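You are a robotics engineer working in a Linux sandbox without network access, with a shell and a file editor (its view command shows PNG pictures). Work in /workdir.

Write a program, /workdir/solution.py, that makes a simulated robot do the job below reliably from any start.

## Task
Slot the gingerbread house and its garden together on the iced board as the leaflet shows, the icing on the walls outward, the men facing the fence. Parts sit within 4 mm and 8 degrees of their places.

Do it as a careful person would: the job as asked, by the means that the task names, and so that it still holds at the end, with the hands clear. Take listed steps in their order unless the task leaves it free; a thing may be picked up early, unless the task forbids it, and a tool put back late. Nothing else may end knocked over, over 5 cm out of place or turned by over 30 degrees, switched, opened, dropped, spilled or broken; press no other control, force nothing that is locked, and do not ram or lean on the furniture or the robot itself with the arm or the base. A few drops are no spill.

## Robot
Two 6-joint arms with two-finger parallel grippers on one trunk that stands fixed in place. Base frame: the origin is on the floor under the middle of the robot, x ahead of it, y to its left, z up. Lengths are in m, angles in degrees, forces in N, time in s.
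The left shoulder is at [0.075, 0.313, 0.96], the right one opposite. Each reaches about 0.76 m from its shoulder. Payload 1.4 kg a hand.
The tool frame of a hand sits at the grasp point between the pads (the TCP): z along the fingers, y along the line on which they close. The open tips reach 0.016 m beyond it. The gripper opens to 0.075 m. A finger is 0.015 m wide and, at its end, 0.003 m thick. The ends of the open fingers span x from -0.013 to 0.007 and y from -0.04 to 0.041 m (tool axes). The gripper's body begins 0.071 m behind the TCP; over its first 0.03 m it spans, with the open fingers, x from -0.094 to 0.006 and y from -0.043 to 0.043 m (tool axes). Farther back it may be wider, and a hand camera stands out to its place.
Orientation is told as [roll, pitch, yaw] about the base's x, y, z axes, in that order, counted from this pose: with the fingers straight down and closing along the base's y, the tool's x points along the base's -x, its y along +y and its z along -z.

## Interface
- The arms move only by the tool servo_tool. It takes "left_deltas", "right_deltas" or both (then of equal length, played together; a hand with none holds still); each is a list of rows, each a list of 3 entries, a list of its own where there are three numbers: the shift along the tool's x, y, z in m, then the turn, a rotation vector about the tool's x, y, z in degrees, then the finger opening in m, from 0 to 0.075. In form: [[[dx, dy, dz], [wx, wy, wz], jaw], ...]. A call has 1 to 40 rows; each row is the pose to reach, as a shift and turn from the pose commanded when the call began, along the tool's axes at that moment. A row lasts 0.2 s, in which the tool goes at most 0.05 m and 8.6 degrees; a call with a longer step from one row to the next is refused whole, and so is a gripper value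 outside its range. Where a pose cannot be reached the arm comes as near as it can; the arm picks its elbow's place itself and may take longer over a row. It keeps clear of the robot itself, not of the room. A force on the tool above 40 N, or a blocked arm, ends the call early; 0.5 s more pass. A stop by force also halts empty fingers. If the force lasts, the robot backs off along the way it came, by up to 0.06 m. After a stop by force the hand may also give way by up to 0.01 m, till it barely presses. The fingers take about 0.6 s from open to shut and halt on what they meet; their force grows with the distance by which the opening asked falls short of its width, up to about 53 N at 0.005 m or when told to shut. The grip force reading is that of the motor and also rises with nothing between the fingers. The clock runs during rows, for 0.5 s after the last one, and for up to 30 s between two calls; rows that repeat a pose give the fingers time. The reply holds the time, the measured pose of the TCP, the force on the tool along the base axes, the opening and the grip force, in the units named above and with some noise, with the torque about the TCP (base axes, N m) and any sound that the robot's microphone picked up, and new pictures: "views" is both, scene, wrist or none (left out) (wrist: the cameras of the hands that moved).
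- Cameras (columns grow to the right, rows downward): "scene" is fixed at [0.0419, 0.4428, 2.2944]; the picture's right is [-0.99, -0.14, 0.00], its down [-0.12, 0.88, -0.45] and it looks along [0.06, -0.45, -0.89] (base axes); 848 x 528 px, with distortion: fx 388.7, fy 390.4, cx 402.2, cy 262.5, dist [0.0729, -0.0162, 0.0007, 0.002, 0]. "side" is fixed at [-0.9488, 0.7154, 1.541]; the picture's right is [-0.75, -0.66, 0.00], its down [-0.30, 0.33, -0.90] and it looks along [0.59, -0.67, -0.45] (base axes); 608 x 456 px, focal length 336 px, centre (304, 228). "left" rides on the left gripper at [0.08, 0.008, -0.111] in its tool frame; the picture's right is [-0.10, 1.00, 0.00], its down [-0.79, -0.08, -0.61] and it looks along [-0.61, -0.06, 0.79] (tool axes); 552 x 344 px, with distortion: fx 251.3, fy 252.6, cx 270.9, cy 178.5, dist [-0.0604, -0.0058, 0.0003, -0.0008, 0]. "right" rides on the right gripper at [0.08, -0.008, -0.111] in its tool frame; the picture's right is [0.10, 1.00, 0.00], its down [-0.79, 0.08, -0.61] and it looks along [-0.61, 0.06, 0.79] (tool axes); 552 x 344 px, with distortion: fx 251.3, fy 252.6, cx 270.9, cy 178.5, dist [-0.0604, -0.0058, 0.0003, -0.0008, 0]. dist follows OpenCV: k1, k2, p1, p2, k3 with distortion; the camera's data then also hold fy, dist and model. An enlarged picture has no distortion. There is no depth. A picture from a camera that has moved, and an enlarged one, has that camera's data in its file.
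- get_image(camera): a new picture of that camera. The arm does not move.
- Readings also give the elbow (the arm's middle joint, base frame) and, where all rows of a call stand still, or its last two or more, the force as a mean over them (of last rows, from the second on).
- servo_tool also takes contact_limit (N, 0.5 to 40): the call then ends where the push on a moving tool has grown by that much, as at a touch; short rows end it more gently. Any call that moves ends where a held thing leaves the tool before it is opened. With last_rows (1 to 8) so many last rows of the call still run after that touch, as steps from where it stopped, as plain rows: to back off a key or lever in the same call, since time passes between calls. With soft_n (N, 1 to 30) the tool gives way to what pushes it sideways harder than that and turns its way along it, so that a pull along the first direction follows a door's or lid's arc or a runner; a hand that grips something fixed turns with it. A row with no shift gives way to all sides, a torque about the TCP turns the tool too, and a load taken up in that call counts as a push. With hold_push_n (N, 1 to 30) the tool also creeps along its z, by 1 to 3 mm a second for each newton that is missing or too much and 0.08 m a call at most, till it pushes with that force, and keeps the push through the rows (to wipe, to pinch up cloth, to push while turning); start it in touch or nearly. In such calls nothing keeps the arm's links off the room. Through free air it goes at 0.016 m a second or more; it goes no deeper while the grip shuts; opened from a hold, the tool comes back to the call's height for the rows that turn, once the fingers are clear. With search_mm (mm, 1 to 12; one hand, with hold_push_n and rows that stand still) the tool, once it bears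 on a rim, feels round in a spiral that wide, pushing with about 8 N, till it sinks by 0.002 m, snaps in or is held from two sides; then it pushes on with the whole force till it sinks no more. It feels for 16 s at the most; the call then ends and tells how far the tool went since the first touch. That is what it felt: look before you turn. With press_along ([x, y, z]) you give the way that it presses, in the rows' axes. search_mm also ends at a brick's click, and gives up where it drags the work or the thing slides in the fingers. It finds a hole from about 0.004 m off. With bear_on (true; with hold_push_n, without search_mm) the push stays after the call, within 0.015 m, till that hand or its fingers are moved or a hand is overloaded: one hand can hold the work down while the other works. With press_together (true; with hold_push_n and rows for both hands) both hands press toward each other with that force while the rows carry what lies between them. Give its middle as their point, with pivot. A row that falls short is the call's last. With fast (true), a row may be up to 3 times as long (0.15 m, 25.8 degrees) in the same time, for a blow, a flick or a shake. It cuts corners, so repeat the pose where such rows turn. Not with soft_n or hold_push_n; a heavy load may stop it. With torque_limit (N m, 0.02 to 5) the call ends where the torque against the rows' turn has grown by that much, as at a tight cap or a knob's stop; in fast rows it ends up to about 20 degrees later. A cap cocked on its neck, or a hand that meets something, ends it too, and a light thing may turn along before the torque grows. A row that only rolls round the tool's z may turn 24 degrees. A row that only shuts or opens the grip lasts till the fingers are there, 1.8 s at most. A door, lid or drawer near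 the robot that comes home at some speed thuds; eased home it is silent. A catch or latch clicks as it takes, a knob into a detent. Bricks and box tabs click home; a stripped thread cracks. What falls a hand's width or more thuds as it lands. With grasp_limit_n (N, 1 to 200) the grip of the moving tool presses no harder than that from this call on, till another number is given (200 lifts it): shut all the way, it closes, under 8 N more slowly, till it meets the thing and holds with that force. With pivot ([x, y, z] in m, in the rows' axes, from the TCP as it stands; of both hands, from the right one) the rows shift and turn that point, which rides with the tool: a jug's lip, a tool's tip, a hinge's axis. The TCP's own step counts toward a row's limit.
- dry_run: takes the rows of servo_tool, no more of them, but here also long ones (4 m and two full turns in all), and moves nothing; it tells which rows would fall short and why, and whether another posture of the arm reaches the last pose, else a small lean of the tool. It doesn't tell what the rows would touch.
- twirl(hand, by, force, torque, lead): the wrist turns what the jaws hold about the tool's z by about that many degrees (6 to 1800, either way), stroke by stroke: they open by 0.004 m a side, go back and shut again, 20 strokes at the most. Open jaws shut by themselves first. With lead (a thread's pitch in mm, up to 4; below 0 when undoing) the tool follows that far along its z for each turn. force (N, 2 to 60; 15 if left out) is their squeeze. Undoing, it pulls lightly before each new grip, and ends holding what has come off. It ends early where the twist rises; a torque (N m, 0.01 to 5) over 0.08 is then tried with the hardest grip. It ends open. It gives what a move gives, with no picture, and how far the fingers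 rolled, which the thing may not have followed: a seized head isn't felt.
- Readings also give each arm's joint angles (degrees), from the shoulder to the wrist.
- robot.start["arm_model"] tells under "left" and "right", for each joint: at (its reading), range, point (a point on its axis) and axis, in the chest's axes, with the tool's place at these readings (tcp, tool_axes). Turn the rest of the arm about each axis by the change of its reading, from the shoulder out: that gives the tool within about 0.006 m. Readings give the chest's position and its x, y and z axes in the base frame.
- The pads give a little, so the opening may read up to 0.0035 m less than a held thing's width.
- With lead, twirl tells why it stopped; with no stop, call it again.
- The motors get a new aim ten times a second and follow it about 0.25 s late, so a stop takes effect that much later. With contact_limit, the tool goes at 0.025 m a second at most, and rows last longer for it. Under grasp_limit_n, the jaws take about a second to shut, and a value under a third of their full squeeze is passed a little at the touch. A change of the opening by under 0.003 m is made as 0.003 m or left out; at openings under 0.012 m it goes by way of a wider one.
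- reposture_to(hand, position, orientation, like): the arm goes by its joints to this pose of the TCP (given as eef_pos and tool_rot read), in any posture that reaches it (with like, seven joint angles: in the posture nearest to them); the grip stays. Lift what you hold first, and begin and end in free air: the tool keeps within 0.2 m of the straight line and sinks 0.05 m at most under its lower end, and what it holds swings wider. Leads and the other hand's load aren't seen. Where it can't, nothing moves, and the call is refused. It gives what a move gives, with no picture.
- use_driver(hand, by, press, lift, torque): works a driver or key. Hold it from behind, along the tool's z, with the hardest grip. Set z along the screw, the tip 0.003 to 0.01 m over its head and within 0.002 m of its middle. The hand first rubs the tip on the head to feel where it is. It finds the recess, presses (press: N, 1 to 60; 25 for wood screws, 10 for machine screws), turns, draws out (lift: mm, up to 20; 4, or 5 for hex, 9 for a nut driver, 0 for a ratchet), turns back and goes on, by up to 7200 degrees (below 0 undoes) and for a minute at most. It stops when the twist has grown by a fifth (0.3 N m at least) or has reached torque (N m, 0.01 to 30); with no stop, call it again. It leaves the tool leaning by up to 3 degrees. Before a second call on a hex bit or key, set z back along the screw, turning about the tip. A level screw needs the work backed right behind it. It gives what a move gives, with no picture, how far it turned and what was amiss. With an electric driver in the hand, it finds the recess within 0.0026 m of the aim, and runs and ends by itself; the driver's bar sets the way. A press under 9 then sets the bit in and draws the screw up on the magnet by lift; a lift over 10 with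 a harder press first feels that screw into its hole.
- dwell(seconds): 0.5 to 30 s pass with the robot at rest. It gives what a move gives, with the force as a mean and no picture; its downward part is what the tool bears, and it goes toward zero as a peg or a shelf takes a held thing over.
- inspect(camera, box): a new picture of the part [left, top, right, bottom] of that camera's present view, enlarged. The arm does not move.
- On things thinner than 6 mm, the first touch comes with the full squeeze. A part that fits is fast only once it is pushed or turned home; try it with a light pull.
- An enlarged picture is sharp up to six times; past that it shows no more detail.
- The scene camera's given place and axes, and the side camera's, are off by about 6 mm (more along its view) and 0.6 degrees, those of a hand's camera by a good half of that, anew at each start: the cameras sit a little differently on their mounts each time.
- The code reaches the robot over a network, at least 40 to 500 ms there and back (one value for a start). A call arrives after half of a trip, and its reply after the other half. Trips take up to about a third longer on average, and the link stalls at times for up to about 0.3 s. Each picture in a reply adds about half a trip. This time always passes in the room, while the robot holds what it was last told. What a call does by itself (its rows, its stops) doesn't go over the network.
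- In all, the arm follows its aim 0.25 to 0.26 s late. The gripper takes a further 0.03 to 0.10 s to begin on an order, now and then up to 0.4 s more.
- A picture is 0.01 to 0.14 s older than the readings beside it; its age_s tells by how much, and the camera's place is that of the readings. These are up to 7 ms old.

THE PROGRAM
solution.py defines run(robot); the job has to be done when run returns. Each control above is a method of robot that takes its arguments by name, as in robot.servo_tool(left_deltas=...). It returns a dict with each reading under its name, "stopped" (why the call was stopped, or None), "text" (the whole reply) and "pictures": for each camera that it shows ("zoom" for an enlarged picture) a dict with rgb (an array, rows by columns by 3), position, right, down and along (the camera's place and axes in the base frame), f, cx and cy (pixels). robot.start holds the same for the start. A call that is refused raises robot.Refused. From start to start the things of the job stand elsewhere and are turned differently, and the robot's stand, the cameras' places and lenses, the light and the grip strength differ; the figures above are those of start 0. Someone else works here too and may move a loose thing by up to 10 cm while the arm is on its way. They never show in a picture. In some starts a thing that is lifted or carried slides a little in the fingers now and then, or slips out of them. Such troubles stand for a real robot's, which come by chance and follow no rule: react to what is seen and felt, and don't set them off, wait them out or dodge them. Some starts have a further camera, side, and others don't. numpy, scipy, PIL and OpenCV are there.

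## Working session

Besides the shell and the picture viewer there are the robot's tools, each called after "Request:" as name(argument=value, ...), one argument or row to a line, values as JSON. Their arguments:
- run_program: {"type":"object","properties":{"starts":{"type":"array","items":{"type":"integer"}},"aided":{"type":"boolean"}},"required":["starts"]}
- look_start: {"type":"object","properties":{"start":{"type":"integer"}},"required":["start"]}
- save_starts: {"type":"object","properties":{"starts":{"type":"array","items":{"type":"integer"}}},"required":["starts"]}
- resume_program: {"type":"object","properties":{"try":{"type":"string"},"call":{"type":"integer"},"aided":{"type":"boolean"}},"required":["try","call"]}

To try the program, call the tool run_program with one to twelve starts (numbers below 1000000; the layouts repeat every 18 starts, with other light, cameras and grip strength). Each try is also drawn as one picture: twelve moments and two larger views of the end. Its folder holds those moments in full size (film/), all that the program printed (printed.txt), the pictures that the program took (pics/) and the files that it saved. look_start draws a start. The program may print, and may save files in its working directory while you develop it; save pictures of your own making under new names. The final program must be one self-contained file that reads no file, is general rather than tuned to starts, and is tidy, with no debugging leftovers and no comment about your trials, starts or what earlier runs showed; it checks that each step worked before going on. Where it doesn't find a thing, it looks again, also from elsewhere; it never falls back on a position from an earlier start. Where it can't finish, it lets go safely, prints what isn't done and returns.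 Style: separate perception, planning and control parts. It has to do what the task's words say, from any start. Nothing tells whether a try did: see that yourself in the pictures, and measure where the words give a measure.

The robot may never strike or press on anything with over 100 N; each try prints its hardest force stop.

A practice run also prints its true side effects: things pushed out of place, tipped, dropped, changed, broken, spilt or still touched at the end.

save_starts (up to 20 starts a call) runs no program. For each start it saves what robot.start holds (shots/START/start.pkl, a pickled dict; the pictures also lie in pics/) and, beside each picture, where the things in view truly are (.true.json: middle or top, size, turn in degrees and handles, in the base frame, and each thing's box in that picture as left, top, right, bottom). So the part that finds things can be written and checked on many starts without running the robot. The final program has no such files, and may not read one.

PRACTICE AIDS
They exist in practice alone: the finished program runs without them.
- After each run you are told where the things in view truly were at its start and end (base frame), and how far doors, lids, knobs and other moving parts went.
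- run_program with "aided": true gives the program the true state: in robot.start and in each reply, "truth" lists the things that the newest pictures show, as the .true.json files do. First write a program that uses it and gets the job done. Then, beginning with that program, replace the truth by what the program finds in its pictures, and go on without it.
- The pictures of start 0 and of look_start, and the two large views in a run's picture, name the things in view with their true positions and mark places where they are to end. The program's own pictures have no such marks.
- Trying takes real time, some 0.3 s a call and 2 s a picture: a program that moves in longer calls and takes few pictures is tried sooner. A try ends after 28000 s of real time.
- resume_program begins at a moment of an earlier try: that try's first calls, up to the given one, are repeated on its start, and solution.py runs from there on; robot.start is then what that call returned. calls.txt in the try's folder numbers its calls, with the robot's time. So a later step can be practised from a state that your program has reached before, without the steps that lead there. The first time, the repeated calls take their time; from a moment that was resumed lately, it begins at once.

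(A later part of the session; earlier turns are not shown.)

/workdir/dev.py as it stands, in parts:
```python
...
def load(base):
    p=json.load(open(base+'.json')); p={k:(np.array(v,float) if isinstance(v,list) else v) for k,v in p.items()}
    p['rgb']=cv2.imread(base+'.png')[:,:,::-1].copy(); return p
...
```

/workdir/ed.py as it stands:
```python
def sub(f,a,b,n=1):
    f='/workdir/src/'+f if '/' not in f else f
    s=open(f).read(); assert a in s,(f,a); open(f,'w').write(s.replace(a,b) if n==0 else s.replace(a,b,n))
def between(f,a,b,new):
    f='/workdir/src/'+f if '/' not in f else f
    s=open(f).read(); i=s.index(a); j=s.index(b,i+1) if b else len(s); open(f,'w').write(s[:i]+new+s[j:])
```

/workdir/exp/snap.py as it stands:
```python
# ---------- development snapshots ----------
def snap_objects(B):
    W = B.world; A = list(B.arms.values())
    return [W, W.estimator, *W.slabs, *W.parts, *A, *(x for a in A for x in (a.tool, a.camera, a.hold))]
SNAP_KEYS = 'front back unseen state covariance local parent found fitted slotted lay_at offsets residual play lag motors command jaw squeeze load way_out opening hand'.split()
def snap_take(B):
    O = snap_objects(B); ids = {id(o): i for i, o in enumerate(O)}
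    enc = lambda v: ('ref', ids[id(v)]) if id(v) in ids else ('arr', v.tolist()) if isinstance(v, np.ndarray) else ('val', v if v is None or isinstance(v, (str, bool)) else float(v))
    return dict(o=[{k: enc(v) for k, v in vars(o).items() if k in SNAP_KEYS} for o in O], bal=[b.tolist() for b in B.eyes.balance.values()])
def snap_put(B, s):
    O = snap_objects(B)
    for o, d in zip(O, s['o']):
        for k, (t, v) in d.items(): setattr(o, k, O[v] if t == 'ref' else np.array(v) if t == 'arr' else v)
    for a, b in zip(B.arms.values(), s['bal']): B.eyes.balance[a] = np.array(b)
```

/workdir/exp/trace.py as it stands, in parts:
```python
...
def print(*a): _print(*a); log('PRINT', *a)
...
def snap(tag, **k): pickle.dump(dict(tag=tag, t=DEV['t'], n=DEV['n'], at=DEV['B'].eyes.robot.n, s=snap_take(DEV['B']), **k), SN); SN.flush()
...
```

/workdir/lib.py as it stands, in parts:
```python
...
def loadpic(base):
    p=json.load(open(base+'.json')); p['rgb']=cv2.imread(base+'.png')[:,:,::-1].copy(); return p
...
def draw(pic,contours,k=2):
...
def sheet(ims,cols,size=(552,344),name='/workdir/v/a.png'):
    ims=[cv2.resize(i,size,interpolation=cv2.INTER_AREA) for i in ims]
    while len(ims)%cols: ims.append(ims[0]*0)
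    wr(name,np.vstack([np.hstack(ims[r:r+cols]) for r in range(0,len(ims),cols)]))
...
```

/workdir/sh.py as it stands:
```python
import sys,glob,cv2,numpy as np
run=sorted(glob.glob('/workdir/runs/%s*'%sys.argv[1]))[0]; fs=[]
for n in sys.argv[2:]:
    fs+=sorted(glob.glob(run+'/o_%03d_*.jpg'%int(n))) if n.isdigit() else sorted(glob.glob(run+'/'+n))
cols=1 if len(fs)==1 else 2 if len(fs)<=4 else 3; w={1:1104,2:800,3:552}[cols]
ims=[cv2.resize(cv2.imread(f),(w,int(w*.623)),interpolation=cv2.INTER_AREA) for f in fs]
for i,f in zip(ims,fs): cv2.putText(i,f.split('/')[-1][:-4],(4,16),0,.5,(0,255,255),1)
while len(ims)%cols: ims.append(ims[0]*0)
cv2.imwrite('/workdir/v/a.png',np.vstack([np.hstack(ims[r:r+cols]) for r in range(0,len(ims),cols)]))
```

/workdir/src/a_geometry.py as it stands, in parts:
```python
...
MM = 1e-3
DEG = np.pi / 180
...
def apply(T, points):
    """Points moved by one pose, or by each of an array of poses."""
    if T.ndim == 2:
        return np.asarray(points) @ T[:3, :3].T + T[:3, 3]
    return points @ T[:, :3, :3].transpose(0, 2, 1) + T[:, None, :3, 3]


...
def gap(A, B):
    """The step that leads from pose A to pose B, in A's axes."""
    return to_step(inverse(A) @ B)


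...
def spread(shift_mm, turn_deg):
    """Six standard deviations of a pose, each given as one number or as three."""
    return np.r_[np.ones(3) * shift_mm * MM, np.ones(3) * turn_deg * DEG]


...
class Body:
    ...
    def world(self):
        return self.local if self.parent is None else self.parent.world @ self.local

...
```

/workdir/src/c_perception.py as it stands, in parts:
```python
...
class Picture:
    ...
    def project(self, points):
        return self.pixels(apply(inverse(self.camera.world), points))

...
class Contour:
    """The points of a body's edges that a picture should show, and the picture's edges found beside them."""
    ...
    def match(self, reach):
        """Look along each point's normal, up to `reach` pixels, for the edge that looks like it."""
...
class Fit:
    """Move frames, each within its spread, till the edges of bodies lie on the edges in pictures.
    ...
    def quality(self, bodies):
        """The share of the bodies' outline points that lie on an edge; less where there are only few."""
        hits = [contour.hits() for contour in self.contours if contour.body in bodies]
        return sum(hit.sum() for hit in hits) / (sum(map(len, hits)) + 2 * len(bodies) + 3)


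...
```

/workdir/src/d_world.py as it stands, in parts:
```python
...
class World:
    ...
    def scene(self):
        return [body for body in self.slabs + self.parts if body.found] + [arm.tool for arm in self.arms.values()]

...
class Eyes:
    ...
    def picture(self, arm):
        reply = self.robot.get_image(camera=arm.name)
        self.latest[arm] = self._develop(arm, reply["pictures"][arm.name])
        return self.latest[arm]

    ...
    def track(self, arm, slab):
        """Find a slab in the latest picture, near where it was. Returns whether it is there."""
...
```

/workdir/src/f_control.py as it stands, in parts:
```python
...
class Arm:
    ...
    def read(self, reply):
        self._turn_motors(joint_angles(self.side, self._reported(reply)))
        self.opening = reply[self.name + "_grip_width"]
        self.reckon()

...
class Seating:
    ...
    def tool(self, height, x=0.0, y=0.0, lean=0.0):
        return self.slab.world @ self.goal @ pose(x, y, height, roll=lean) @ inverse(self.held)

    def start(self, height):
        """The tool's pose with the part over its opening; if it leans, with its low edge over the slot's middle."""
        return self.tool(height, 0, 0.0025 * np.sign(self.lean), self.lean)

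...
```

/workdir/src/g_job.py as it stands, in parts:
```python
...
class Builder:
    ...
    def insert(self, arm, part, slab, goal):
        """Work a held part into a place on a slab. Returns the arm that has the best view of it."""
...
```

```bash
cd /workdir && grep -v -E "choose_view|set_jaw|> pick|> insert|> work" runs/021_start1/log.txt | awk '/> carry left fence board/{f=1} f' | sed -E 's/ +/ /g; s/ res \[.*\]//; s/\([0-9.]+s\)//; s/ 0\.3[0-9]+ -0.0[0-9]+ -7[0-9.]+//' | cut -c1-150 | head -120
```

```text
 812 > carry left fence board
 812 choose_grip left left fence score 14.6 lean 0 open 31 
 821 track left left rack True 0.87 0.526 0.308 -92.4 
 821 refit left left fence 0.80 [0.3 -0.0 0.0 -0.0 0.2 -0.0] #78@372 
 840 track right board True 0.73,0.73,0.74 
 840 track left board True 0.65,0.65,0.65 
 840 align left right left fence board True 0.68 hold [-0.3 0.6 0.2 0.0 0.1 0.3] err [8.6 66.3 158.5 6.4 -7.9 72.4] #79@382 #80@382 
 850 track left board False 0.58,0.55,0.58#81@385 
 850 find left board False 0.59,0.14,0.08,0.05 [ 1.9 -0.1 -0.2 -2.3 -0. 0.5] #82@385 
 850 align left left fence board False 0.00 hold [-0.3 0.6 0.2 0.0 0.1 0.3] err [-0.3 -3.9 27.8 -8.1 0.2 0.8] #83@385 
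 850 PRINT left fence: it is not to be seen over the board
 850 > carry left fence board
 860 track right board True 0.75,0.76,0.77 
 860 track left board False 0.61,0.61,0.61#84@389 
 860 find left board False 0.62,0.20,0.17,0.14 [ 1.8 -0.1 -0.2 -2.2 -0. 0.5] #85@389 
 860 align left right left fence board False 0.00 hold [-0.3 0.6 0.2 0.0 0.1 0.3] err [9.1 70.9 162.4 6.0 -9.4 72.8] #86@389 #87@389 
 872 track left board False 0.58,0.58,0.48#88@392 
 872 find left board False 0.58,0.18,0.11,0.12 [ 1.8 -0.1 -0.2 -2.2 -0. 0.5] #89@392 
 872 align left left fence board False 0.00 hold [-0.3 0.6 0.2 0.0 0.1 0.3] err [0.4 -4.0 28.5 -8.2 0.0 0.8] #90@392 
 872 PRINT left fence: it is not to be seen over the board
 872 > carry left fence board
 882 track right board True 0.75,0.75,0.75 
 882 track left board True 0.65,0.64,0.66 
 882 align left right left fence board True 0.70 hold [-0.3 0.6 0.2 0.0 0.1 0.2] err [9.2 71.1 159.3 6.1 -8.9 72.8] #91@396 #92@396 
 892 track left board False 0.54,0.56,0.29#93@399 
 892 find left board False 0.58,0.10,0.14,0.12 [ 1.9 -0.1 -0.2 -2.2 -0. 0.5] #94@399 
 892 align left left fence board False 0.00 hold [-0.3 0.6 0.2 0.0 0.1 0.2] err [0.3 -4.3 27.8 -8.3 0.1 0.8] #95@399 
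 892 PRINT left fence: it is not to be seen over the board
 892 > carry left fence left rack
 903 track right board True 0.73,0.74,0.74 
 903 track left board True 0.65,0.65,0.65 
 903 align left right left fence board True 0.69 hold [-0.3 0.7 0.1 0.0 0.0 0.2] err [317.4 -96.6 168.7 7.8 -8.4 92.2] #96@403 #97@403 
 913 track left left rack True 0.97 0.526 0.308 -92.5 
 913 align left left fence left rack True 0.45 hold [-0.3 0.6 0.1 0.1 0.0 0.2] err [1.9 1.5 28.7 7.5 -0.8 -0.0] #98@406 
 915 line [-0.4 1.5 18.1 7.9 -0.1 -0.0] 
 918 line [0.3 -0.5 10.3 10.4 -0.0 0.1] 
 920 line [0.5 -1.5 8.8 9.6 -0.1 -0.1] 
 923 line [-0.3 2.0 -0.0 0.4 -0.1 0.0] 
 923 work_home True 
 928 track left left rack True 0.95 0.526 0.308 -92.5 
 928 refit left left fence 0.41 [-0.3 1.0 -0.2 -1.1 -0.3 -0.4] #99@414 
 928 PRINT stow: it does not sit in its place
 930 > carry right fence board
 930 choose_grip right right fence score 15.0 lean 0 open 31 
 939 track right right rack True 0.91 0.493 -0.407 -91.6 
 939 refit right right fence 0.83 [0.1 -0.0 -0.0 -0.0 0.0 0.1] #100@419 
 961 track left board True 0.71,0.71,0.70 
 961 track right board True 0.71,0.71,0.71 
 961 align right left right fence board True 0.64 hold [-0.5 -0.3 -1.2 0.2 -0.2 -0.1] err [-33.1 29.2 124.4 9.3 6.9 -106.5] #101@431 #102@431 
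 972 track right board True 0.71,0.70,0.71 
 972 align right right fence board True 0.42 hold [-0.5 -0.4 -1.1 0.1 -0.2 -0.1] err [3.0 1.0 28.0 7.4 0.1 0.3] #103@434 
 975 line [-0.2 0.7 17.9 7.6 0.0 0.0] 
 978 line [-1.0 -0.8 10.7 10.1 -0.0 0.4] 
 980 line [-0.6 -1.3 10.0 9.6 -0.2 0.1] 
 982 line [-1.4 -1.4 10.7 9.7 0.2 0.3] 
 982 work_home False 
 982 PRINT right fence: it does not go in
 984 line [-1.7 4.0 27.5 8.5 0.4 0.3] 
 984 > carry right fence board
 993 track left board True 0.72,0.72,0.72 
 993 track right board True 0.72,0.72,0.72 
 993 align right left right fence board True 0.63 hold [-0.6 -0.3 -0.9 0.2 0.0 -0.0] err [-32.4 30.4 129.3 9.7 6.3 -106.8] #104@443 #105@443 
 1004 track right board True 0.69,0.71,0.71 
 1004 align right right fence board True 0.42 hold [-0.6 -0.4 -0.9 0.2 0.0 -0.1] err [2.7 1.3 26.7 7.3 0.0 0.6] #106@446 
 1007 line [-0.1 0.4 18.2 7.5 -0.1 0.2] 
 1010 line [-0.9 -0.7 10.5 10.1 -0.1 0.3] 
 1012 line [-0.8 -1.8 10.1 9.6 0.1 0.2] 
 1014 line [-1.3 -1.3 10.2 9.8 0.1 0.2] 
 1014 work_home False 
 1014 PRINT right fence: it does not go in
 1016 line [-0.9 2.4 26.8 8.1 0.4 0.0] 
 1016 > carry right fence board
 1025 track left board True 0.69,0.70,0.70 
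 1025 track right board True 0.71,0.71,0.72 
 1025 align right left right fence board True 0.65 hold [-0.6 -0.3 -0.8 0.4 -0.0 0.0] err [-32.4 30.3 129.3 9.7 6.1 -106.8] #107@455 #108@455 
 1037 track right board True 0.72,0.72,0.72 
 1037 align right right fence board False 0.39 hold [-0.6 -0.4 -0.8 0.2 0.0 0.0] err [2.4 2.5 28.0 7.2 -0.1 0.3] #109@458 
 1037 PRINT right fence: it is not to be seen over the board
 1037 > carry right fence right rack
 1047 track left board True 0.71,0.72,0.72 
 1047 track right board True 0.71,0.71,0.72 
 1047 align right left right fence board True 0.63 hold [-0.7 -0.3 -0.7 0.3 0.0 0.1] err [-291.5 -83.7 135.4 8.3 7.3 -88.4] #110@462 #111@462 
 1058 track right right rack True 0.95 0.492 -0.408 -91.7 
 1058 align right right fence right rack True 0.50 hold [-0.7 -0.3 -0.7 0.1 0.0 0.1] err [0.5 -2.0 28.6 -8.0 0.4 0.4] #112@465 
 1060 line [-1.0 -3.1 17.5 -8.3 0.3 0.1] 
 1063 line [-1.1 1.8 6.1 -10.2 0.1 0.1] 
 1065 line [-1.1 0.2 0.1 -0.4 0.2 0.2] 
 1065 work_home True 
 1070 track right right rack True 0.96 0.492 -0.408 -91.7 
 1070 refit right right fence 0.74 [-0.3 -0.3 0.3 -0.2 0.0 0.1] #113@472 
 1070 carry right fence right rack done 
 1070 > carry left post board
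 1070 choose_grip left left post score 15.4 lean 0 open 36 
 1078 track left left rack True 0.92 0.526 0.307 -92.5 
 1078 refit left left post 0.69 [-0.2 0.0 -0.0 -0.2 -0.1 -0.0] #114@475 
 1096 track right board True 0.67,0.68,0.67 
 1096 track left board True 0.62,0.62,0.62 
 1096 align left right left post board True 0.57 hold [0.4 0.0 -0.6 -0.1 -1.7 -0.0] err [-87.5 -6.0 145.7 13.8 -2.3 102.7] #115@485 #116@485 
 1107 track left board True 0.48,0.66,0.57 
 1107 align left left post board True 0.50 hold [0.4 -0.1 -0.6 0.0 -1.6 -0.0] err [0.0 -1.9 22.9 -1.0 0.3 -0.4] #117@488 
 1109 line [1.2 0.3 17.7 -0.1 -0.0 0.1] 
 1111 line [1.6 2.6 10.3 0.3 -0.2 0.0] 
 1113 line [1.5 2.5 10.3 0.3 -0.2 0.0] 
 1119 line [1.5 1.0 8.6 0.4 0.2 -0.1] 
 1126 line [2.1 1.2 7.1 0.2 -0.1 0.1] 
 1136 line [1.5 0.8 5.1 0.3 0.2 -0.0] 
 1136 work_home False 
 1136 PRINT left post: it does not go in
 1138 line [1.0 1.1 25.6 0.2 -0.2 -0.2] 
 1138 > carry left post board
 1147 track right board True 0.70,0.69,0.70 
 1147 track left board True 0.66,0.66,0.64 
 1147 align left right left post board True 0.54 hold [-0.1 -0.3 -1.4 0.1 -0.6 -0.0] err [-82.1 -31.8 147.1 13.0 0.5 117.6] #118@500 #119@500 
 1158 track left board True 0.47,0.70,0.64 
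 1158 align left left post board True 0.68 hold [-0.1 -0.3 -1.4 0.1 -0.5 -0.0] err [1.1 -2.3 25.1 -0.6 -0.2 -0.4] #120@503 
 1161 line [1.4 0.2 18.7 0.0 -0.3 -0.1] 
 1163 line [-0.1 0.6 8.2 0.2 0.1 0.0] 
 1164 line [0.1 0.2 6.4 0.1 0.0 0.0] 
 1170 line [1.2 0.3 6.3 0.1 0.3 0.1] 
 1177 line [1.2 0.9 4.8 0.3 0.1 0.1] 
```

```bash
cd /workdir && python sh.py 021_start1/ 81 103 117 102; ls runs | grep 021; ls -d runs/021_start1*; python - <<'E'
import glob
print(sorted(glob.glob('/workdir/runs/021_start1/*'))[:2])
E
sed -i "s#run=sorted(glob.glob('/workdir/runs/%s\*'%sys.argv\[1\]))\[0\]#run=sorted(glob.glob('/workdir/runs/%s*'%sys.argv[1].rstrip('/')))[0]#" sh.py; python sh.py 021_start1 81 103 117 102
```

```text
021_start1
021_start10
021_start14
021_start15
runs/021_start1
runs/021_start10
runs/021_start14
runs/021_start15
['/workdir/runs/021_start1/calls.txt', '/workdir/runs/021_start1/film']Traceback (most recent call last):
  File "/workdir/sh.py", line 9, in <module>
    cv2.imwrite('/workdir/v/a.png',np.vstack([np.hstack(ims[r:r+cols]) for r in range(0,len(ims),cols)]))
                                   ~~~~~~~~~^^^^^^^^^^^^^^^^^^^^^^^^^^^^^^^^^^^^^^^^^^^^^^^^^^^^^^^^^^^^
    return _nx.concatenate(arrs, 0, dtype=dtype, casting=casting)
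           ~~~~~~~~~~~~~~~^^^^^^^^^^^^^^^^^^^^^^^^^^^^^^^^^^^^^^^
ValueError: need at least one array to concatenate
```

View /workdir/v/a.png

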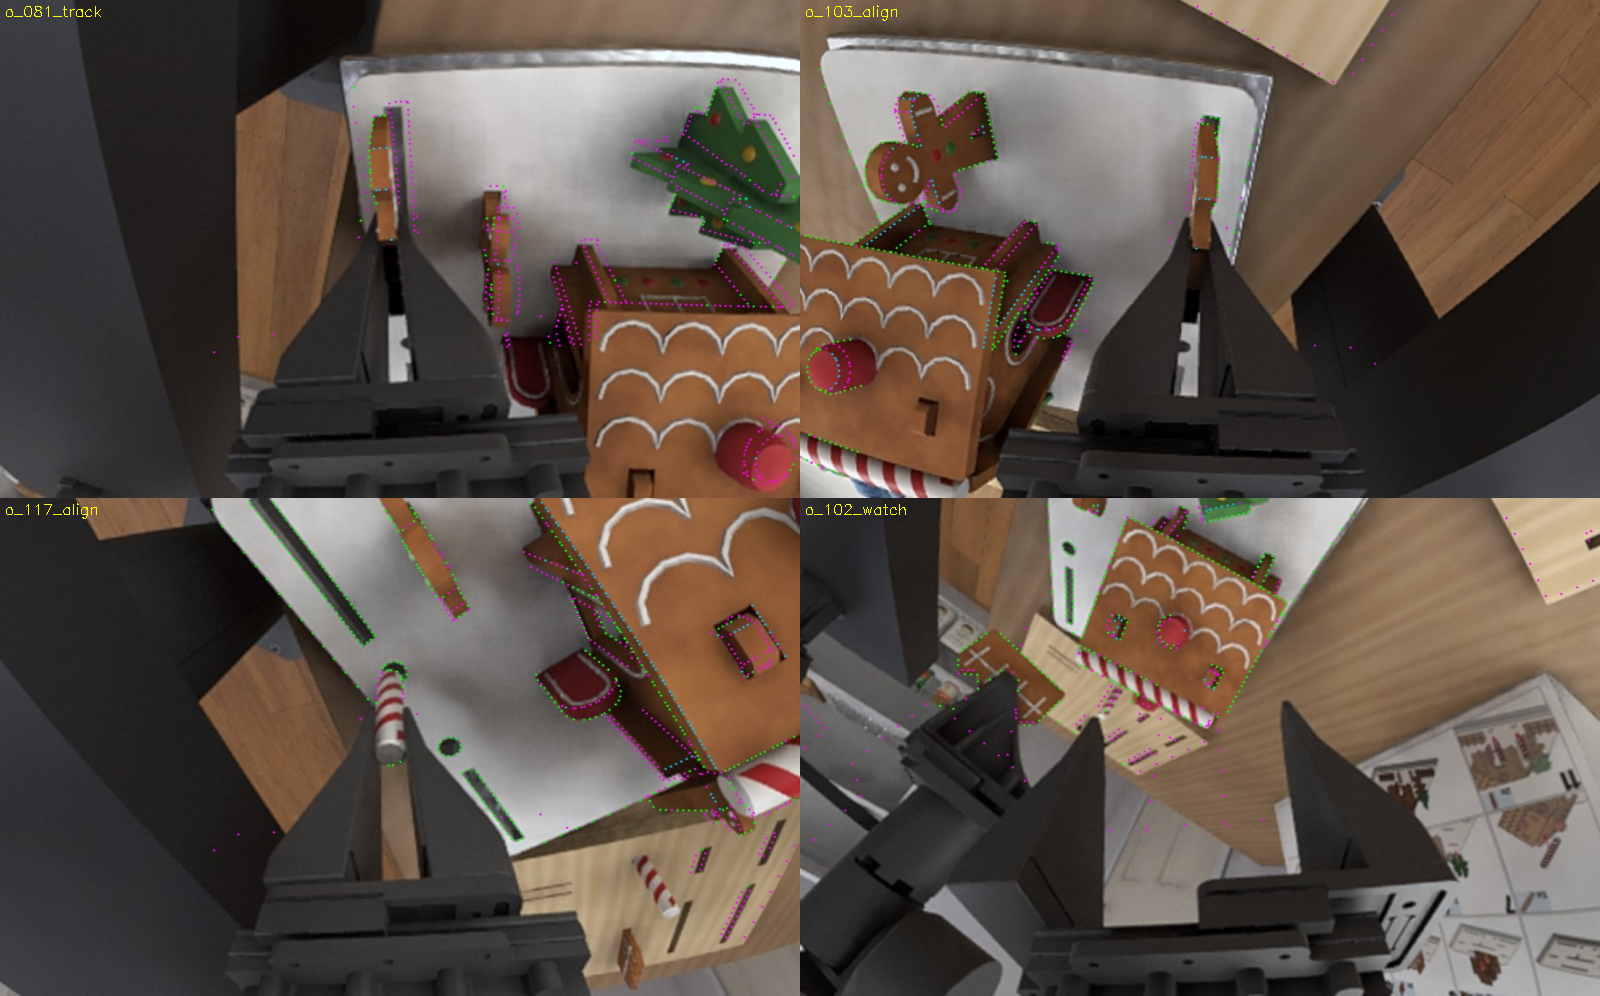

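```bash
cd /workdir && python -c "import mujoco" 2>&1 | tail -1; grep -H TEXT runs/02*/log.txt | cut -c1-230 | sed -E 's/ +/ /g' | head -30; for r in runs/021*; do echo $r; grep -E "align .* True" $r/log.txt | sed -E 's/ +/ /g' | awk '{for(i=1;i<=NF;i++) if($i=="hold"){x=substr($(i+1),2); z=$(i+3); p=$(i+5); if (x*x>6||z*z>6||p*p>5) print $1,$3,$4,$5,$6,$7,$(i-1),x,z,p}}' | head -14; done
```

```text
runs/020_start14/log.txt: 118 TEXT ['stopped in row 4 (right hand): the held thing left the tool; the commanded pose is now the measured one']
runs/020_start8/log.txt: 160 TEXT ['heard: thud, thud']
runs/020_start8/log.txt: 401 TEXT ['heard: thud']
runs/021_start1/log.txt: 1276 TEXT ['right hand out of reach, approached as far as the arm can: row 11 (row 11: the arm would meet the other arm; short by 0.005 m and 0.0 degrees)']
runs/021_start14/log.txt: 349 TEXT ['heard: thud']
runs/021_start15/log.txt: 281 TEXT ['heard: thud, thud']
runs/021_start1
469 right left right roof board 0.78 -0.5 2.7 -1.4
480 right right roof board True 0.85 -0.5 2.7 -1.4
785 right left right man board 0.64 1.9 -2.5 -0.4
797 right right man board True 0.45 1.9 -2.5 -0.4
1336 right left right post board 0.67 1.5 -1.9 -2.8
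1346 right right post right rack 0.57 1.6 -1.9 -2.8
runs/021_start10
95 right left ridge stick board 0.81 0.0 3.2 0.2
102 right ridge stick right rack 0.71 0.0 3.2 0.2
212 left right door gable board 0.77 -2.0 4.9 1.4
220 left door gable board True 0.85 -2.0 4.9 1.4
763 left right short tree board 0.51 -0.6 -3.6 0.9
772 left short tree board True 0.46 -0.6 -3.6 0.9
792 left right short tree board 0.42 -0.6 -3.0 1.1
802 left short tree left rack 0.46 -0.6 -3.0 1.1
921 left right left man board 0.59 -0.8 -5.0 1.1
940 left right left man board 0.64 2.4 -5.5 0.0
949 left left man board True 0.44 2.4 -5.5 0.0
970 left right left man board 0.60 -1.3 -5.9 0.6
980 left left man board True 0.45 -1.3 -5.8 0.6
1000 left right left man board 0.66 -2.5 -4.6 1.4
runs/021_start14
620 right left ridge stick board 0.50 1.6 4.7 -2.8
728 right left tall tree board 0.56 0.4 2.7 0.9
785 left right left man board 0.50 3.5 7.8 -1.4
794 left left man board True 0.41 3.5 7.8 -1.4
813 left right left man board 0.60 4.4 8.1 -3.5
822 left left man board True 0.57 4.4 8.1 -3.5
842 left right left man board 0.62 3.4 7.6 -3.5
851 left left man board True 0.64 3.5 7.6 -3.5
871 left right left man board 0.67 3.2 7.7 -3.6
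880 left left man left rack 0.68 3.2 7.7 -3.6
runs/021_start15
197 left right left wall board 0.69 -0.9 3.4 1.0
```

```bash
cd /workdir && cat runs/021_start14/printed.txt | cut -c1-100 | uniq -c; ls runs/021_start14/film; grep -v -E "choose_view|> pick|> insert|> work" runs/021_start14/log.txt | awk '/> carry left roof board/{f=1} /> carry right roof/{f=0} f' | sed -E 's/ +/ /g; s/ res \[.*\]//; s/\([0-9.]+s\)//; s/ 0\.3[0-9]+ -0.0[0-9]+ -7[0-9.]+//' | cut -c1-150 | head -50
```

```text
      3 door: it does not go in
      1 stow: it is not to be seen over the left rack
      3 left roof: it is not to be seen over the board
      1 stow: it is not to be seen over the left rack
      1 right roof: it does not sit in its place
      2 right roof: it is not to be seen over the board
      1 stow: it is not to be seen over the right rack
      1 ridge stick: it does not sit in its place
      1 ridge stick: it is not where it was
      1 ridge stick: no grip reaches it
      1 short tree: it is not to be seen over the board
      3 left man: it does not go in
      1 stow: it does not go in
      3 right man: it is not to be seen over the board
      1 stow: it is not to be seen over the right rack
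      3 left fence: it is not to be seen over the board
      1 stow: it is not to be seen over the left rack
      3 left post: it is not where it was
      1 right post: it does not sit in its place
      1 right post: it is not where it was
      1 right post: the fingers shut to 0 mm instead of 12
      1 t 1216 calls 447 real 1732 cpu 93 fitted: 1111000011000100
00_0s.png
01_45s.png
02_83s.png
03_139s.png
04_203s.png
05_288s.png
06_401s.png
07_559s.png
08_728s.png
09_901s.png
10_1061s.png
11_1216s.png
 375 > carry left roof board
 375 choose_grip left left roof score 14.2 lean 0 open 44 
 380 track left left rack True 0.76 0.446 0.335 -87.7 
 380 refit left left roof 0.93 [-0.1 0.2 0.2 0.1 0.1 0.0] #36@197 
 389 set_jaw 17.2 
 392 line [-70.0 -75.8 57.2 -0.0 0.5 0.3] 
 401 track right board True 0.92,0.88 
 401 track left board True 0.85 
 401 align left right left roof board False 0.25 hold [0.7 -0.4 0.2 0.2 0.3 0.5] err [10.1 65.8 55.7 -32.8 -1.2 98.6] #37@209 #38@209 
 410 track left board True 0.74,0.74,0.77 
 410 align left left roof board False 0.36 hold [0.6 0.2 0.2 0.0 0.3 1.3] err [4.4 -0.0 29.5 0.9 -0.8 0.2] #39@212 
 410 PRINT left roof: it is not to be seen over the board
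 410 > carry left roof board
 420 track right board True 0.85 
 420 track left board True 0.86 
 420 align left right left roof board False 0.27 hold [-0.2 0.2 1.2 0.0 0.2 1.7] err [5.0 64.8 57.3 -33.4 -1.1 96.6] #40@216 #41@216 
 429 track left board True 0.77 
 429 align left left roof board False 0.34 hold [-0.1 -0.3 1.1 0.3 0.2 1.0] err [3.5 1.9 30.9 0.8 -0.9 1.3] #42@219 
 429 PRINT left roof: it is not to be seen over the board
 429 > carry left roof board
 439 track right board True 0.84 
 439 track left board True 0.87 
 439 align left right left roof board False 0.26 hold [0.9 -0.4 -0.1 0.3 0.6 1.0] err [6.4 67.5 56.9 -33.3 -1.4 97.7] #43@223 #44@223 
 449 track left board True 0.75,0.75,0.77 
 449 align left left roof board False 0.34 hold [0.8 0.1 -0.1 0.0 0.5 1.5] err [4.7 1.3 29.7 0.7 -0.6 0.5] #45@226 
 449 PRINT left roof: it is not to be seen over the board
 449 > carry left roof left rack
 459 track right board True 0.85 
 459 track left board True 0.87 
 459 align left right left roof board False 0.27 hold [0.1 0.3 0.8 0.0 0.4 1.7] err [282.3 37.2 131.8 24.8 1.7 -58.6] #46@230 #47@230 
 469 track left left rack True 0.79 0.445 0.334 -87.6 
 469 align left left roof left rack False 0.23 hold [0.1 0.2 0.8 -0.0 0.4 1.8] err [-1.4 2.6 33.2 0.8 -0.0 -1.1] #48@233 
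 469 PRINT stow: it is not to be seen over the left rack
 471 set_jaw 30.1 
```

View /workdir/runs/021_start14/film.png

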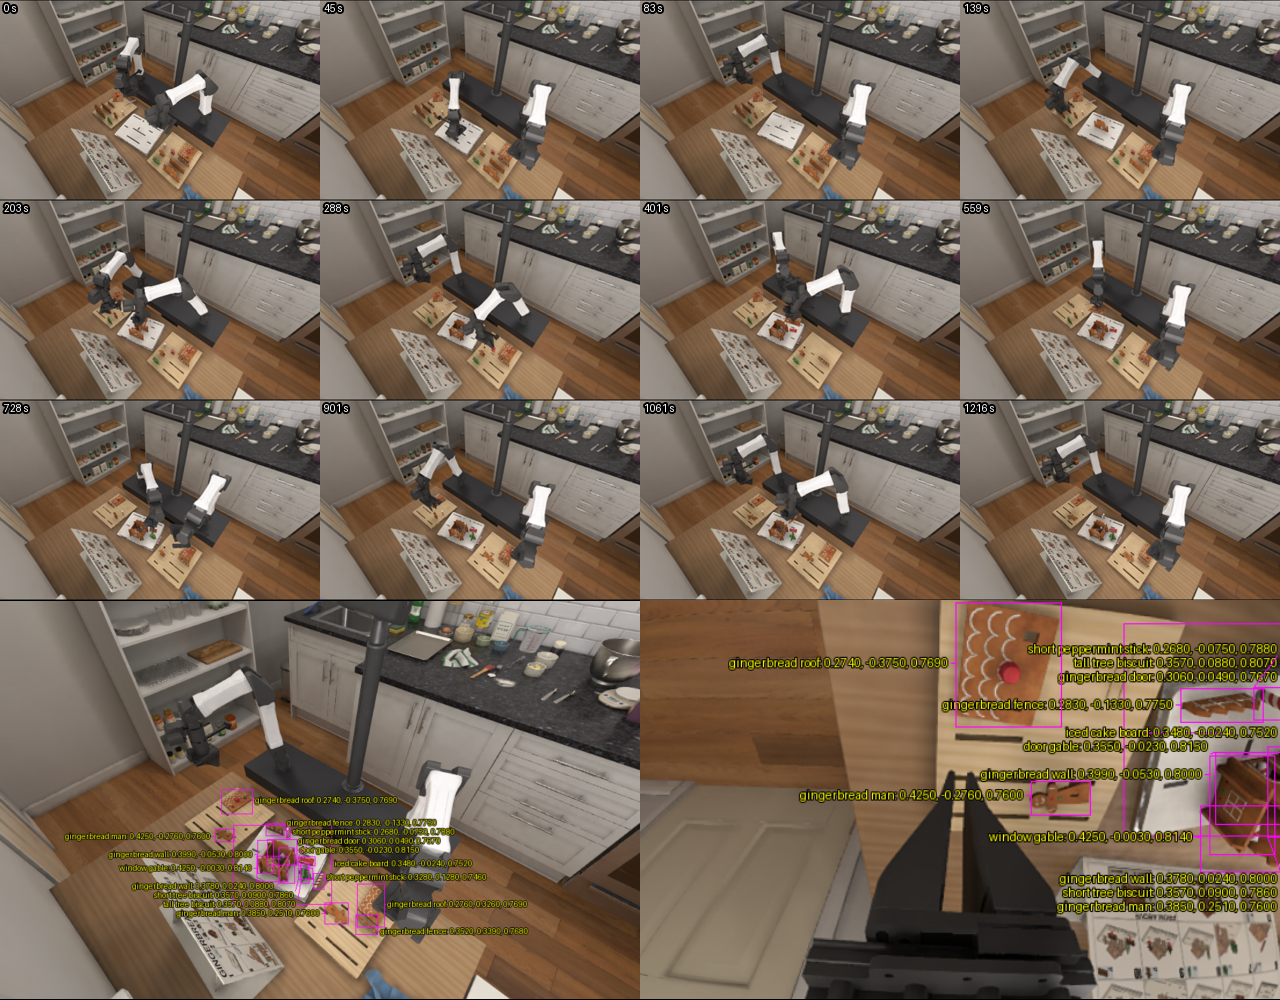

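```bash
cd /workdir; for r in runs/021*; do echo $r; awk '/> carry left post board/{f=1} f' $r/log.txt | sed -E 's/ +/ /g' | awk '/> insert/{printf "\n %s %s->%s: ", $4,$5,$7} /> work_home/{w=1;next} /work_home/{w=0; printf "%s", $3} w&&/ line/{printf "(%s %s %s) ", substr($3,2),$4,$5} /refit/{printf " refit %s %s %s %s", $6,$7,$8,$9}' ; echo; done; cat shots/0/pics/*scene.true.json | head -c 900
```

```text
runs/021_start1
 refit 0.69 [-0.2 0.0 -0.0
 left left->board: (1.6 2.6 10.3) (1.5 2.5 10.3) (1.5 1.0 8.6) (2.1 1.2 7.1) (1.5 0.8 5.1) False
 left left->board: (-0.1 0.6 8.2) (0.1 0.2 6.4) (1.2 0.3 6.3) (1.2 0.9 4.8) True refit 0.42 [0.0 0.0 -0.0 refit 0.20 [0.1 0.0 -0.8 refit 0.50 [-0.0 0.0 -0.0
 right right->board: (-0.2 -2.6 11.0) (-0.2 -2.7 10.4) (0.7 -2.5 11.4) (1.1 -1.6 11.5) (0.6 0.7 9.0) False
 right right->board: (0.1 3.0 12.0) (0.1 2.8 11.5) (-0.3 0.3 27.2) 
 right right->board: (0.1 1.5 17.9) (-0.2 2.4 12.6) (-0.2 2.3 12.2) (0.7 -1.9 11.2) (0.6 -0.8 9.5) (0.2 -1.4 7.7) False
 right right->right: (-0.8 -2.0 11.6) (-0.7 -1.7 10.9) (0.2 -0.2 6.0) (-0.1 -0.5 1.4) True refit 0.72 [-0.1 -0.5 -0.2
runs/021_start10
 refit 0.68 [-0.2 -0.0 -0.1
 left left->board: (0.3 0.8 7.2) (0.6 1.4 5.5) (2.1 1.4 5.8) (1.6 0.7 5.2) (1.3 0.8 4.1) True refit 0.52 [0.0 -0.0 0.1 refit 0.00 [0.0 0.0 0.0 refit 0.00 [0.0 0.0 0.0 refit 0.00 [0.0 0.0 0.0
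runs/021_start14
 refit 0.00 [0.0 0.0 0.0 refit 0.00 [0.0 0.0 -0.0 refit 0.00 [-0.0 -0.0 0.0 refit 0.71 [-0.2 0.0 -0.0
 right right->board: (0.6 -0.3 10.6) (-0.1 -0.4 10.2) (2.0 -0.5 10.5) (-0.6 -0.1 8.3) (-0.1 -0.3 5.0) (-0.4 0.2 4.4) True refit 0.30 [0.5 -0.4 0.1 refit 0.41 [-0.2 -0.4 0.2
runs/021_start15
 refit 0.08 [-0.0 -0.0 -0.0 refit 0.04 [-0.0 -0.0 -0.0 refit 0.04 [0.0 -0.0 0.0 refit 0.64 [0.0 0.0 -0.0
 right right->board: 
 right right->board: (0.6 2.4 10.0) (0.7 2.4 9.6) (0.1 -1.2 9.4) (-0.8 -1.1 7.2) (-0.0 -0.8 5.3) False
 right right->board: (1.7 0.6 10.0) (1.8 0.4 9.8) (-0.9 0.7 9.1) (-0.5 0.7 6.6) (-0.8 1.0 4.1) True
{"time_s": 0.0, "things": [{"name": "iced cake board", "centre": [0.447, 0.038, 0.752], "size": [0.29, 0.23, 0.024], "yaw": -87.0, "tilt": 0, "foot_top_z": [0.74, 0.764], "box": [283, 298, 352, 373]}, {"name": "door gable", "centre": [0.564, 0.375, 0.807], "size": [0.112, 0.007, 0.125], "yaw": -90.0, "tilt": 0, "foot_top_z": [0.745, 0.87], "box": [251, 400, 271, 436]}, {"name": "window gable", "centre": [0.561, -0.329, 0.807], "size": [0.112, 0.007, 0.125], "yaw": -94.0, "tilt": 0, "foot_top_z": [0.745, 0.87], "box": [306, 233, 318, 262]}, {"name": "gingerbread wall", "centre": [0.504, 0.375, 0.781], "size": [0.104, 0.007, 0.072], "yaw": -90.0, "tilt": 0, "foot_top_z": [0.745, 0.817], "box": [270, 403, 286, 437]}, {"name": "gingerbread wall", "centre": [0.501, -0.325, 0.781], "size": [0.104, 0.007, 0.072], "yaw": -94.0, "tilt": 0, "foot_top_z": [0.745, 0.817], "box": [320, 236, 330, 263]
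```

```bash
cd /workdir
cat > exp/off.py <<'E'
"offline perception harness: replays stored pictures with the world state at that moment"
import sys,os,time; sys.path.insert(0,'/workdir')
exec(open('/workdir/lib.py').read()); exec(open('/workdir/exp/snap.py').read())
class Fake:
    Refused=Exception
    def __init__(s,run): s.run=run; s.start=pickle.load(open('/workdir/shots/0/start.pkl','rb')); s.next={}
    def get_image(s,camera): return dict(pictures={camera:loadpic('%s/pics/%03d_%s'%(s.run,s.next[camera],camera))})
def snaps(run):
    out=[]
    with open(run+'/snaps.pkl','rb') as f:
        while True:
            try: out.append(pickle.load(f))
            except EOFError: return out
def mmdeg(s): return '[%s]' % ' '.join('%.1f' % v for v in np.r_[s[:3] / MM, s[3:] / DEG])
def setup(run,sn):
    R=Fake(run); B=Builder(R); snap_put(B,sn['s']); R.next[sn['cam']]=sn['call']
    for p in B.world.parts:
        if hasattr(p,'seat') and p.parent in B.world.slabs and p.slotted:
            c=(p.goal if p.parent is B.world.board else p.home)@p.kind.turns
            p.seat=min(c,key=lambda T:np.linalg.norm(gap(T,p.local)[3:]))
    return B,B.arms[sn['cam']]
def main_slab(B,arm):
    pic=B.eyes.latest[arm]; c=arm.camera.world; p=c[:3,3]+c[:3,2]*(B.world.table-c[2,3])/min(c[2,2],-.3)
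    if arm.load is None: return min(B.world.slabs,key=lambda s:np.linalg.norm(apply(s.world,s.shape.box.mean(0))-(p+arm.tool.world[:3,3])/2))
    return min(B.world.slabs,key=lambda s:np.linalg.norm(apply(s.world,s.shape.box.mean(0))-arm.tool.world[:3,3]))
def view(B,arm,k=2,pic=None,bodies=None):
    pic=pic or B.eyes.latest[arm]; sc=B.world.scene(); cs=[Contour(pic,b,sc) for b in bodies or sc]
    for c in cs: c.match(3)
    return draw(pic,cs,k)
def crop(im,pic,pts,k=2,size=(400,400),pad=15):
    px=pic.project(pts); c=(px.min(0)+px.max(0))/2*k; r=(np.ptp(px,axis=0).max()/2+pad)*k
    return cv2.resize(cv2.getRectSubPix(np.ascontiguousarray(im),(int(2*r),int(2*r)),(float(c[0]),float(c[1]))),size,interpolation=cv2.INTER_CUBIC)
E
ls runs/021_start1/pics | sed -n '1,8p'; cat > /tmp/a.py <<'E'
exec(open('/workdir/exp/off.py').read())
ims=[]
for run,calls in (('021_start1',[434,431,488,258,261,146]),('021_start14',[])):
    run='/workdir/runs/'+run; S=[s for s in snaps(run) if s['tag']=='pic' and not s['zoom']]
    for s in S:
        if s['call'] in calls or s['call']+1 in calls:
            B,arm=setup(run,s); B.eyes.picture(arm); B.eyes.track(arm,B.world.board)
            h=[a for a in B.arms.values() if a.load][0]; p=h.load; sc=B.world.scene()
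            f=Fit([B.eyes.latest[arm]],[p],{h.hold:spread(2,2)},sc)
            im=crop(view(B,arm,4,bodies=[p]),B.eyes.latest[arm],apply(p.world,p.shape.sparse),4)
            cv2.putText(im,'%d %s %.2f'%(s['call'],p.name,f.quality([p])),(4,16),0,.5,(255,255,0)); ims.append(im)
sheet(ims,5,(360,360))
E
python /tmp/a.py
```

```text
000_left.json
000_left.png
000_right.json
000_right.png
000_scene.json
000_scene.png
000_side.json
000_side.pngTraceback (most recent call last):
  File "/tmp/a.py", line 7, in <module>
    B,arm=setup(run,s); B.eyes.picture(arm); B.eyes.track(arm,B.world.board)
                        ~~~~~~~~~~~~~~^^^^^
  File "/workdir/src/d_world.py", line 117, in picture
    reply = self.robot.get_image(camera=arm.name)
  File "<string>", line 7, in get_image
  File "<string>", line 5, in loadpic
FileNotFoundError: [Errno 2] No such file or directory: '/workdir/runs/021_start1/pics/145_right.json'
```

View /workdir/v/a.png

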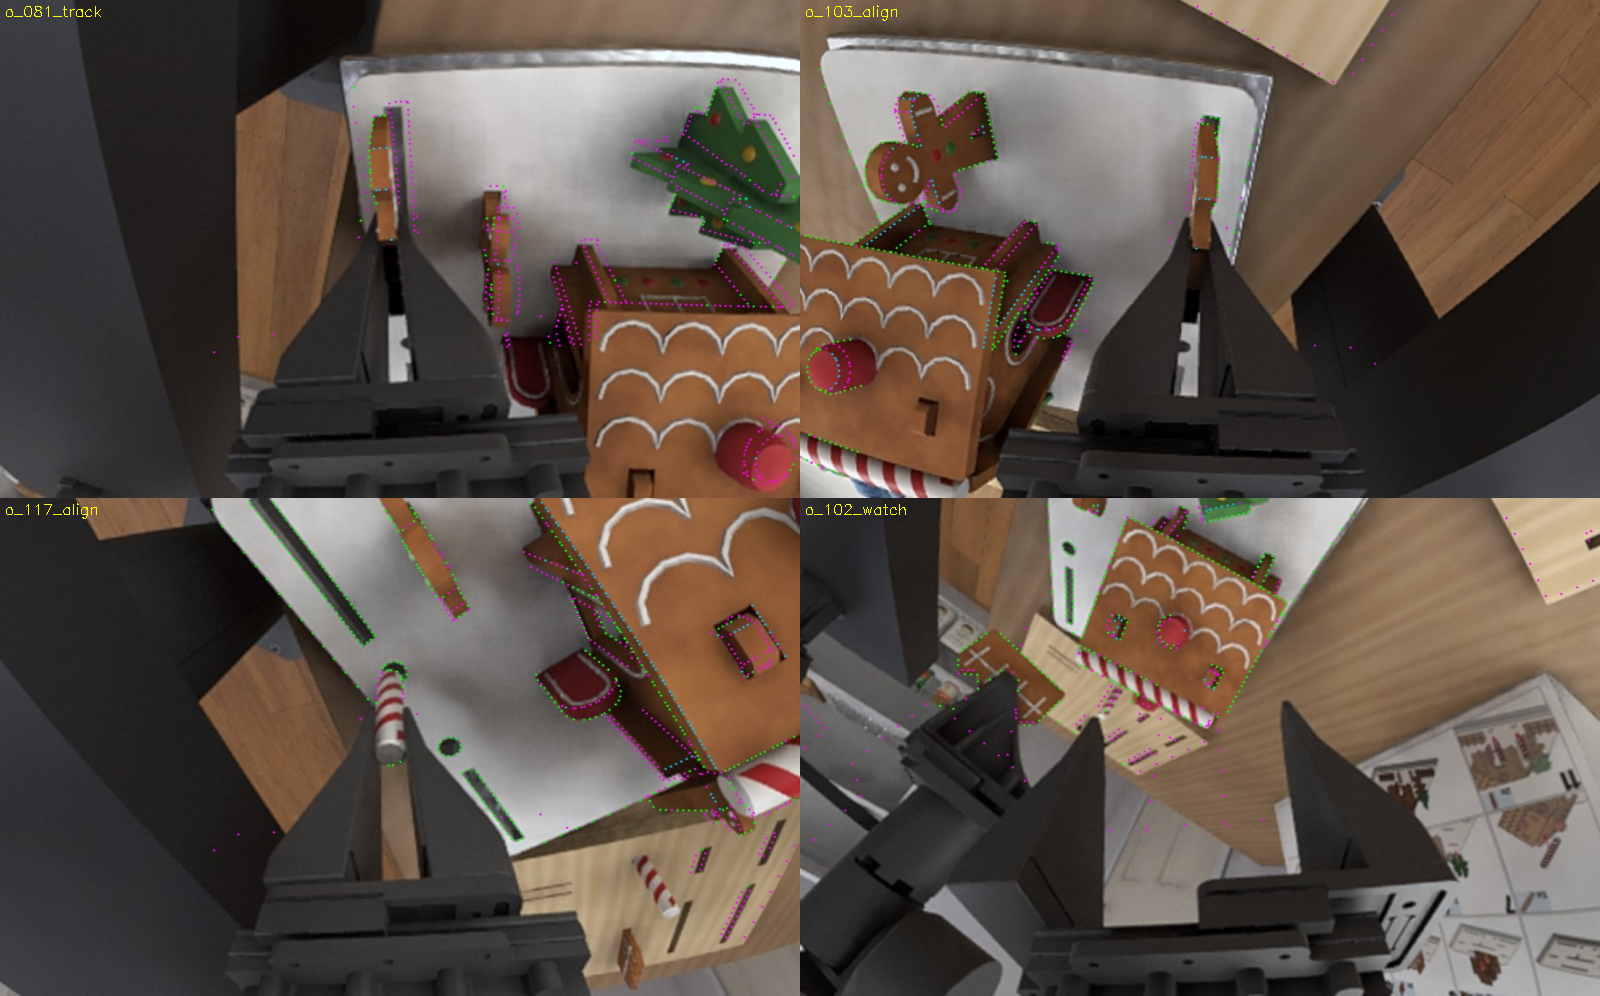

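```bash
cd /workdir && ls runs/021_start1/pics/*.png | xargs -n1 basename | tr '\n' ' ' | cut -c1-500; echo; ls runs/021_start1/pics/*.png | wc -l; python - <<'E'
exec(open('/workdir/exp/off.py').read())
S=[s for s in snaps('/workdir/runs/021_start1') if s['tag']=='pic']
print(len(S),[(s['call'],s['cam'][0],int(s['zoom'])) for s in S[:20]])
E
head -12 runs/021_start1/calls.txt | cut -c1-120; ls runs/021_start1/pics/*.png | xargs -n1 basename | tail -3
```

```text
000_left.png 000_right.png 000_scene.png 000_side.png 006_left.png 009_left.png 012_left.png 016_right.png 019_right.png 022_right.png 025_right.png 046_right.png 050_left.png 062_right.png 063_left.png 067_left.png 077_left.png 081_right.png 092_left.png 093_right.png 097_right.png 108_right.png 112_left.png 123_right.png 124_left.png 136_right.png 140_right.png 151_left.png 152_right.png 164_left.png 168_left.png 178_right.png 179_left.png 189_right.png 190_left.png 196_right.png 197_left.png 

132
128 [(5, 'l', 0), (7, 'l', 0), (9, 'l', 0), (12, 'r', 0), (14, 'r', 0), (16, 'r', 0), (18, 'r', 0), (35, 'r', 0), (38, 'l', 0), (47, 'r', 0), (48, 'l', 0), (51, 'l', 0), (59, 'l', 0), (62, 'r', 0), (71, 'l', 0), (72, 'r', 0), (75, 'r', 0), (84, 'r', 0), (87, 'l', 0), (97, 'r', 0)]
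1 3.2 s reposture_to
2 6.2 s servo_tool
3 7.2 s reposture_to
4 9.8 s servo_tool
5 10.1 s get_image
6 14.1 s servo_tool
7 14.4 s get_image
8 20.3 s servo_tool
9 20.8 s get_image
10 27.0 s servo_tool
11 31.1 s servo_tool
12 31.3 s get_image
626_right.png
629_right.png
638_right.png
```

```bash
cd /workdir && python - <<'E'
from ed import *
f='/workdir/exp/off.py'
sub(f,"loadpic('%s/pics/%03d_%s'%(s.run,s.next[camera],camera))","loadpic(s.next[camera])")
sub(f,"            except EOFError: return out","""            except EOFError: break
    files=sorted((f[:-4] for f in glob.glob(run+'/pics/*.png') if '/000_' not in f),key=lambda f:int(os.path.basename(f).split('_')[0]))
    for s,f in zip([s for s in out if s['tag']=='pic'],files): s['file']=f
    return out""")
sub(f,"=sn['call']","=sn['file']")
E
python /tmp/a.py
```

```text
(no output)
```

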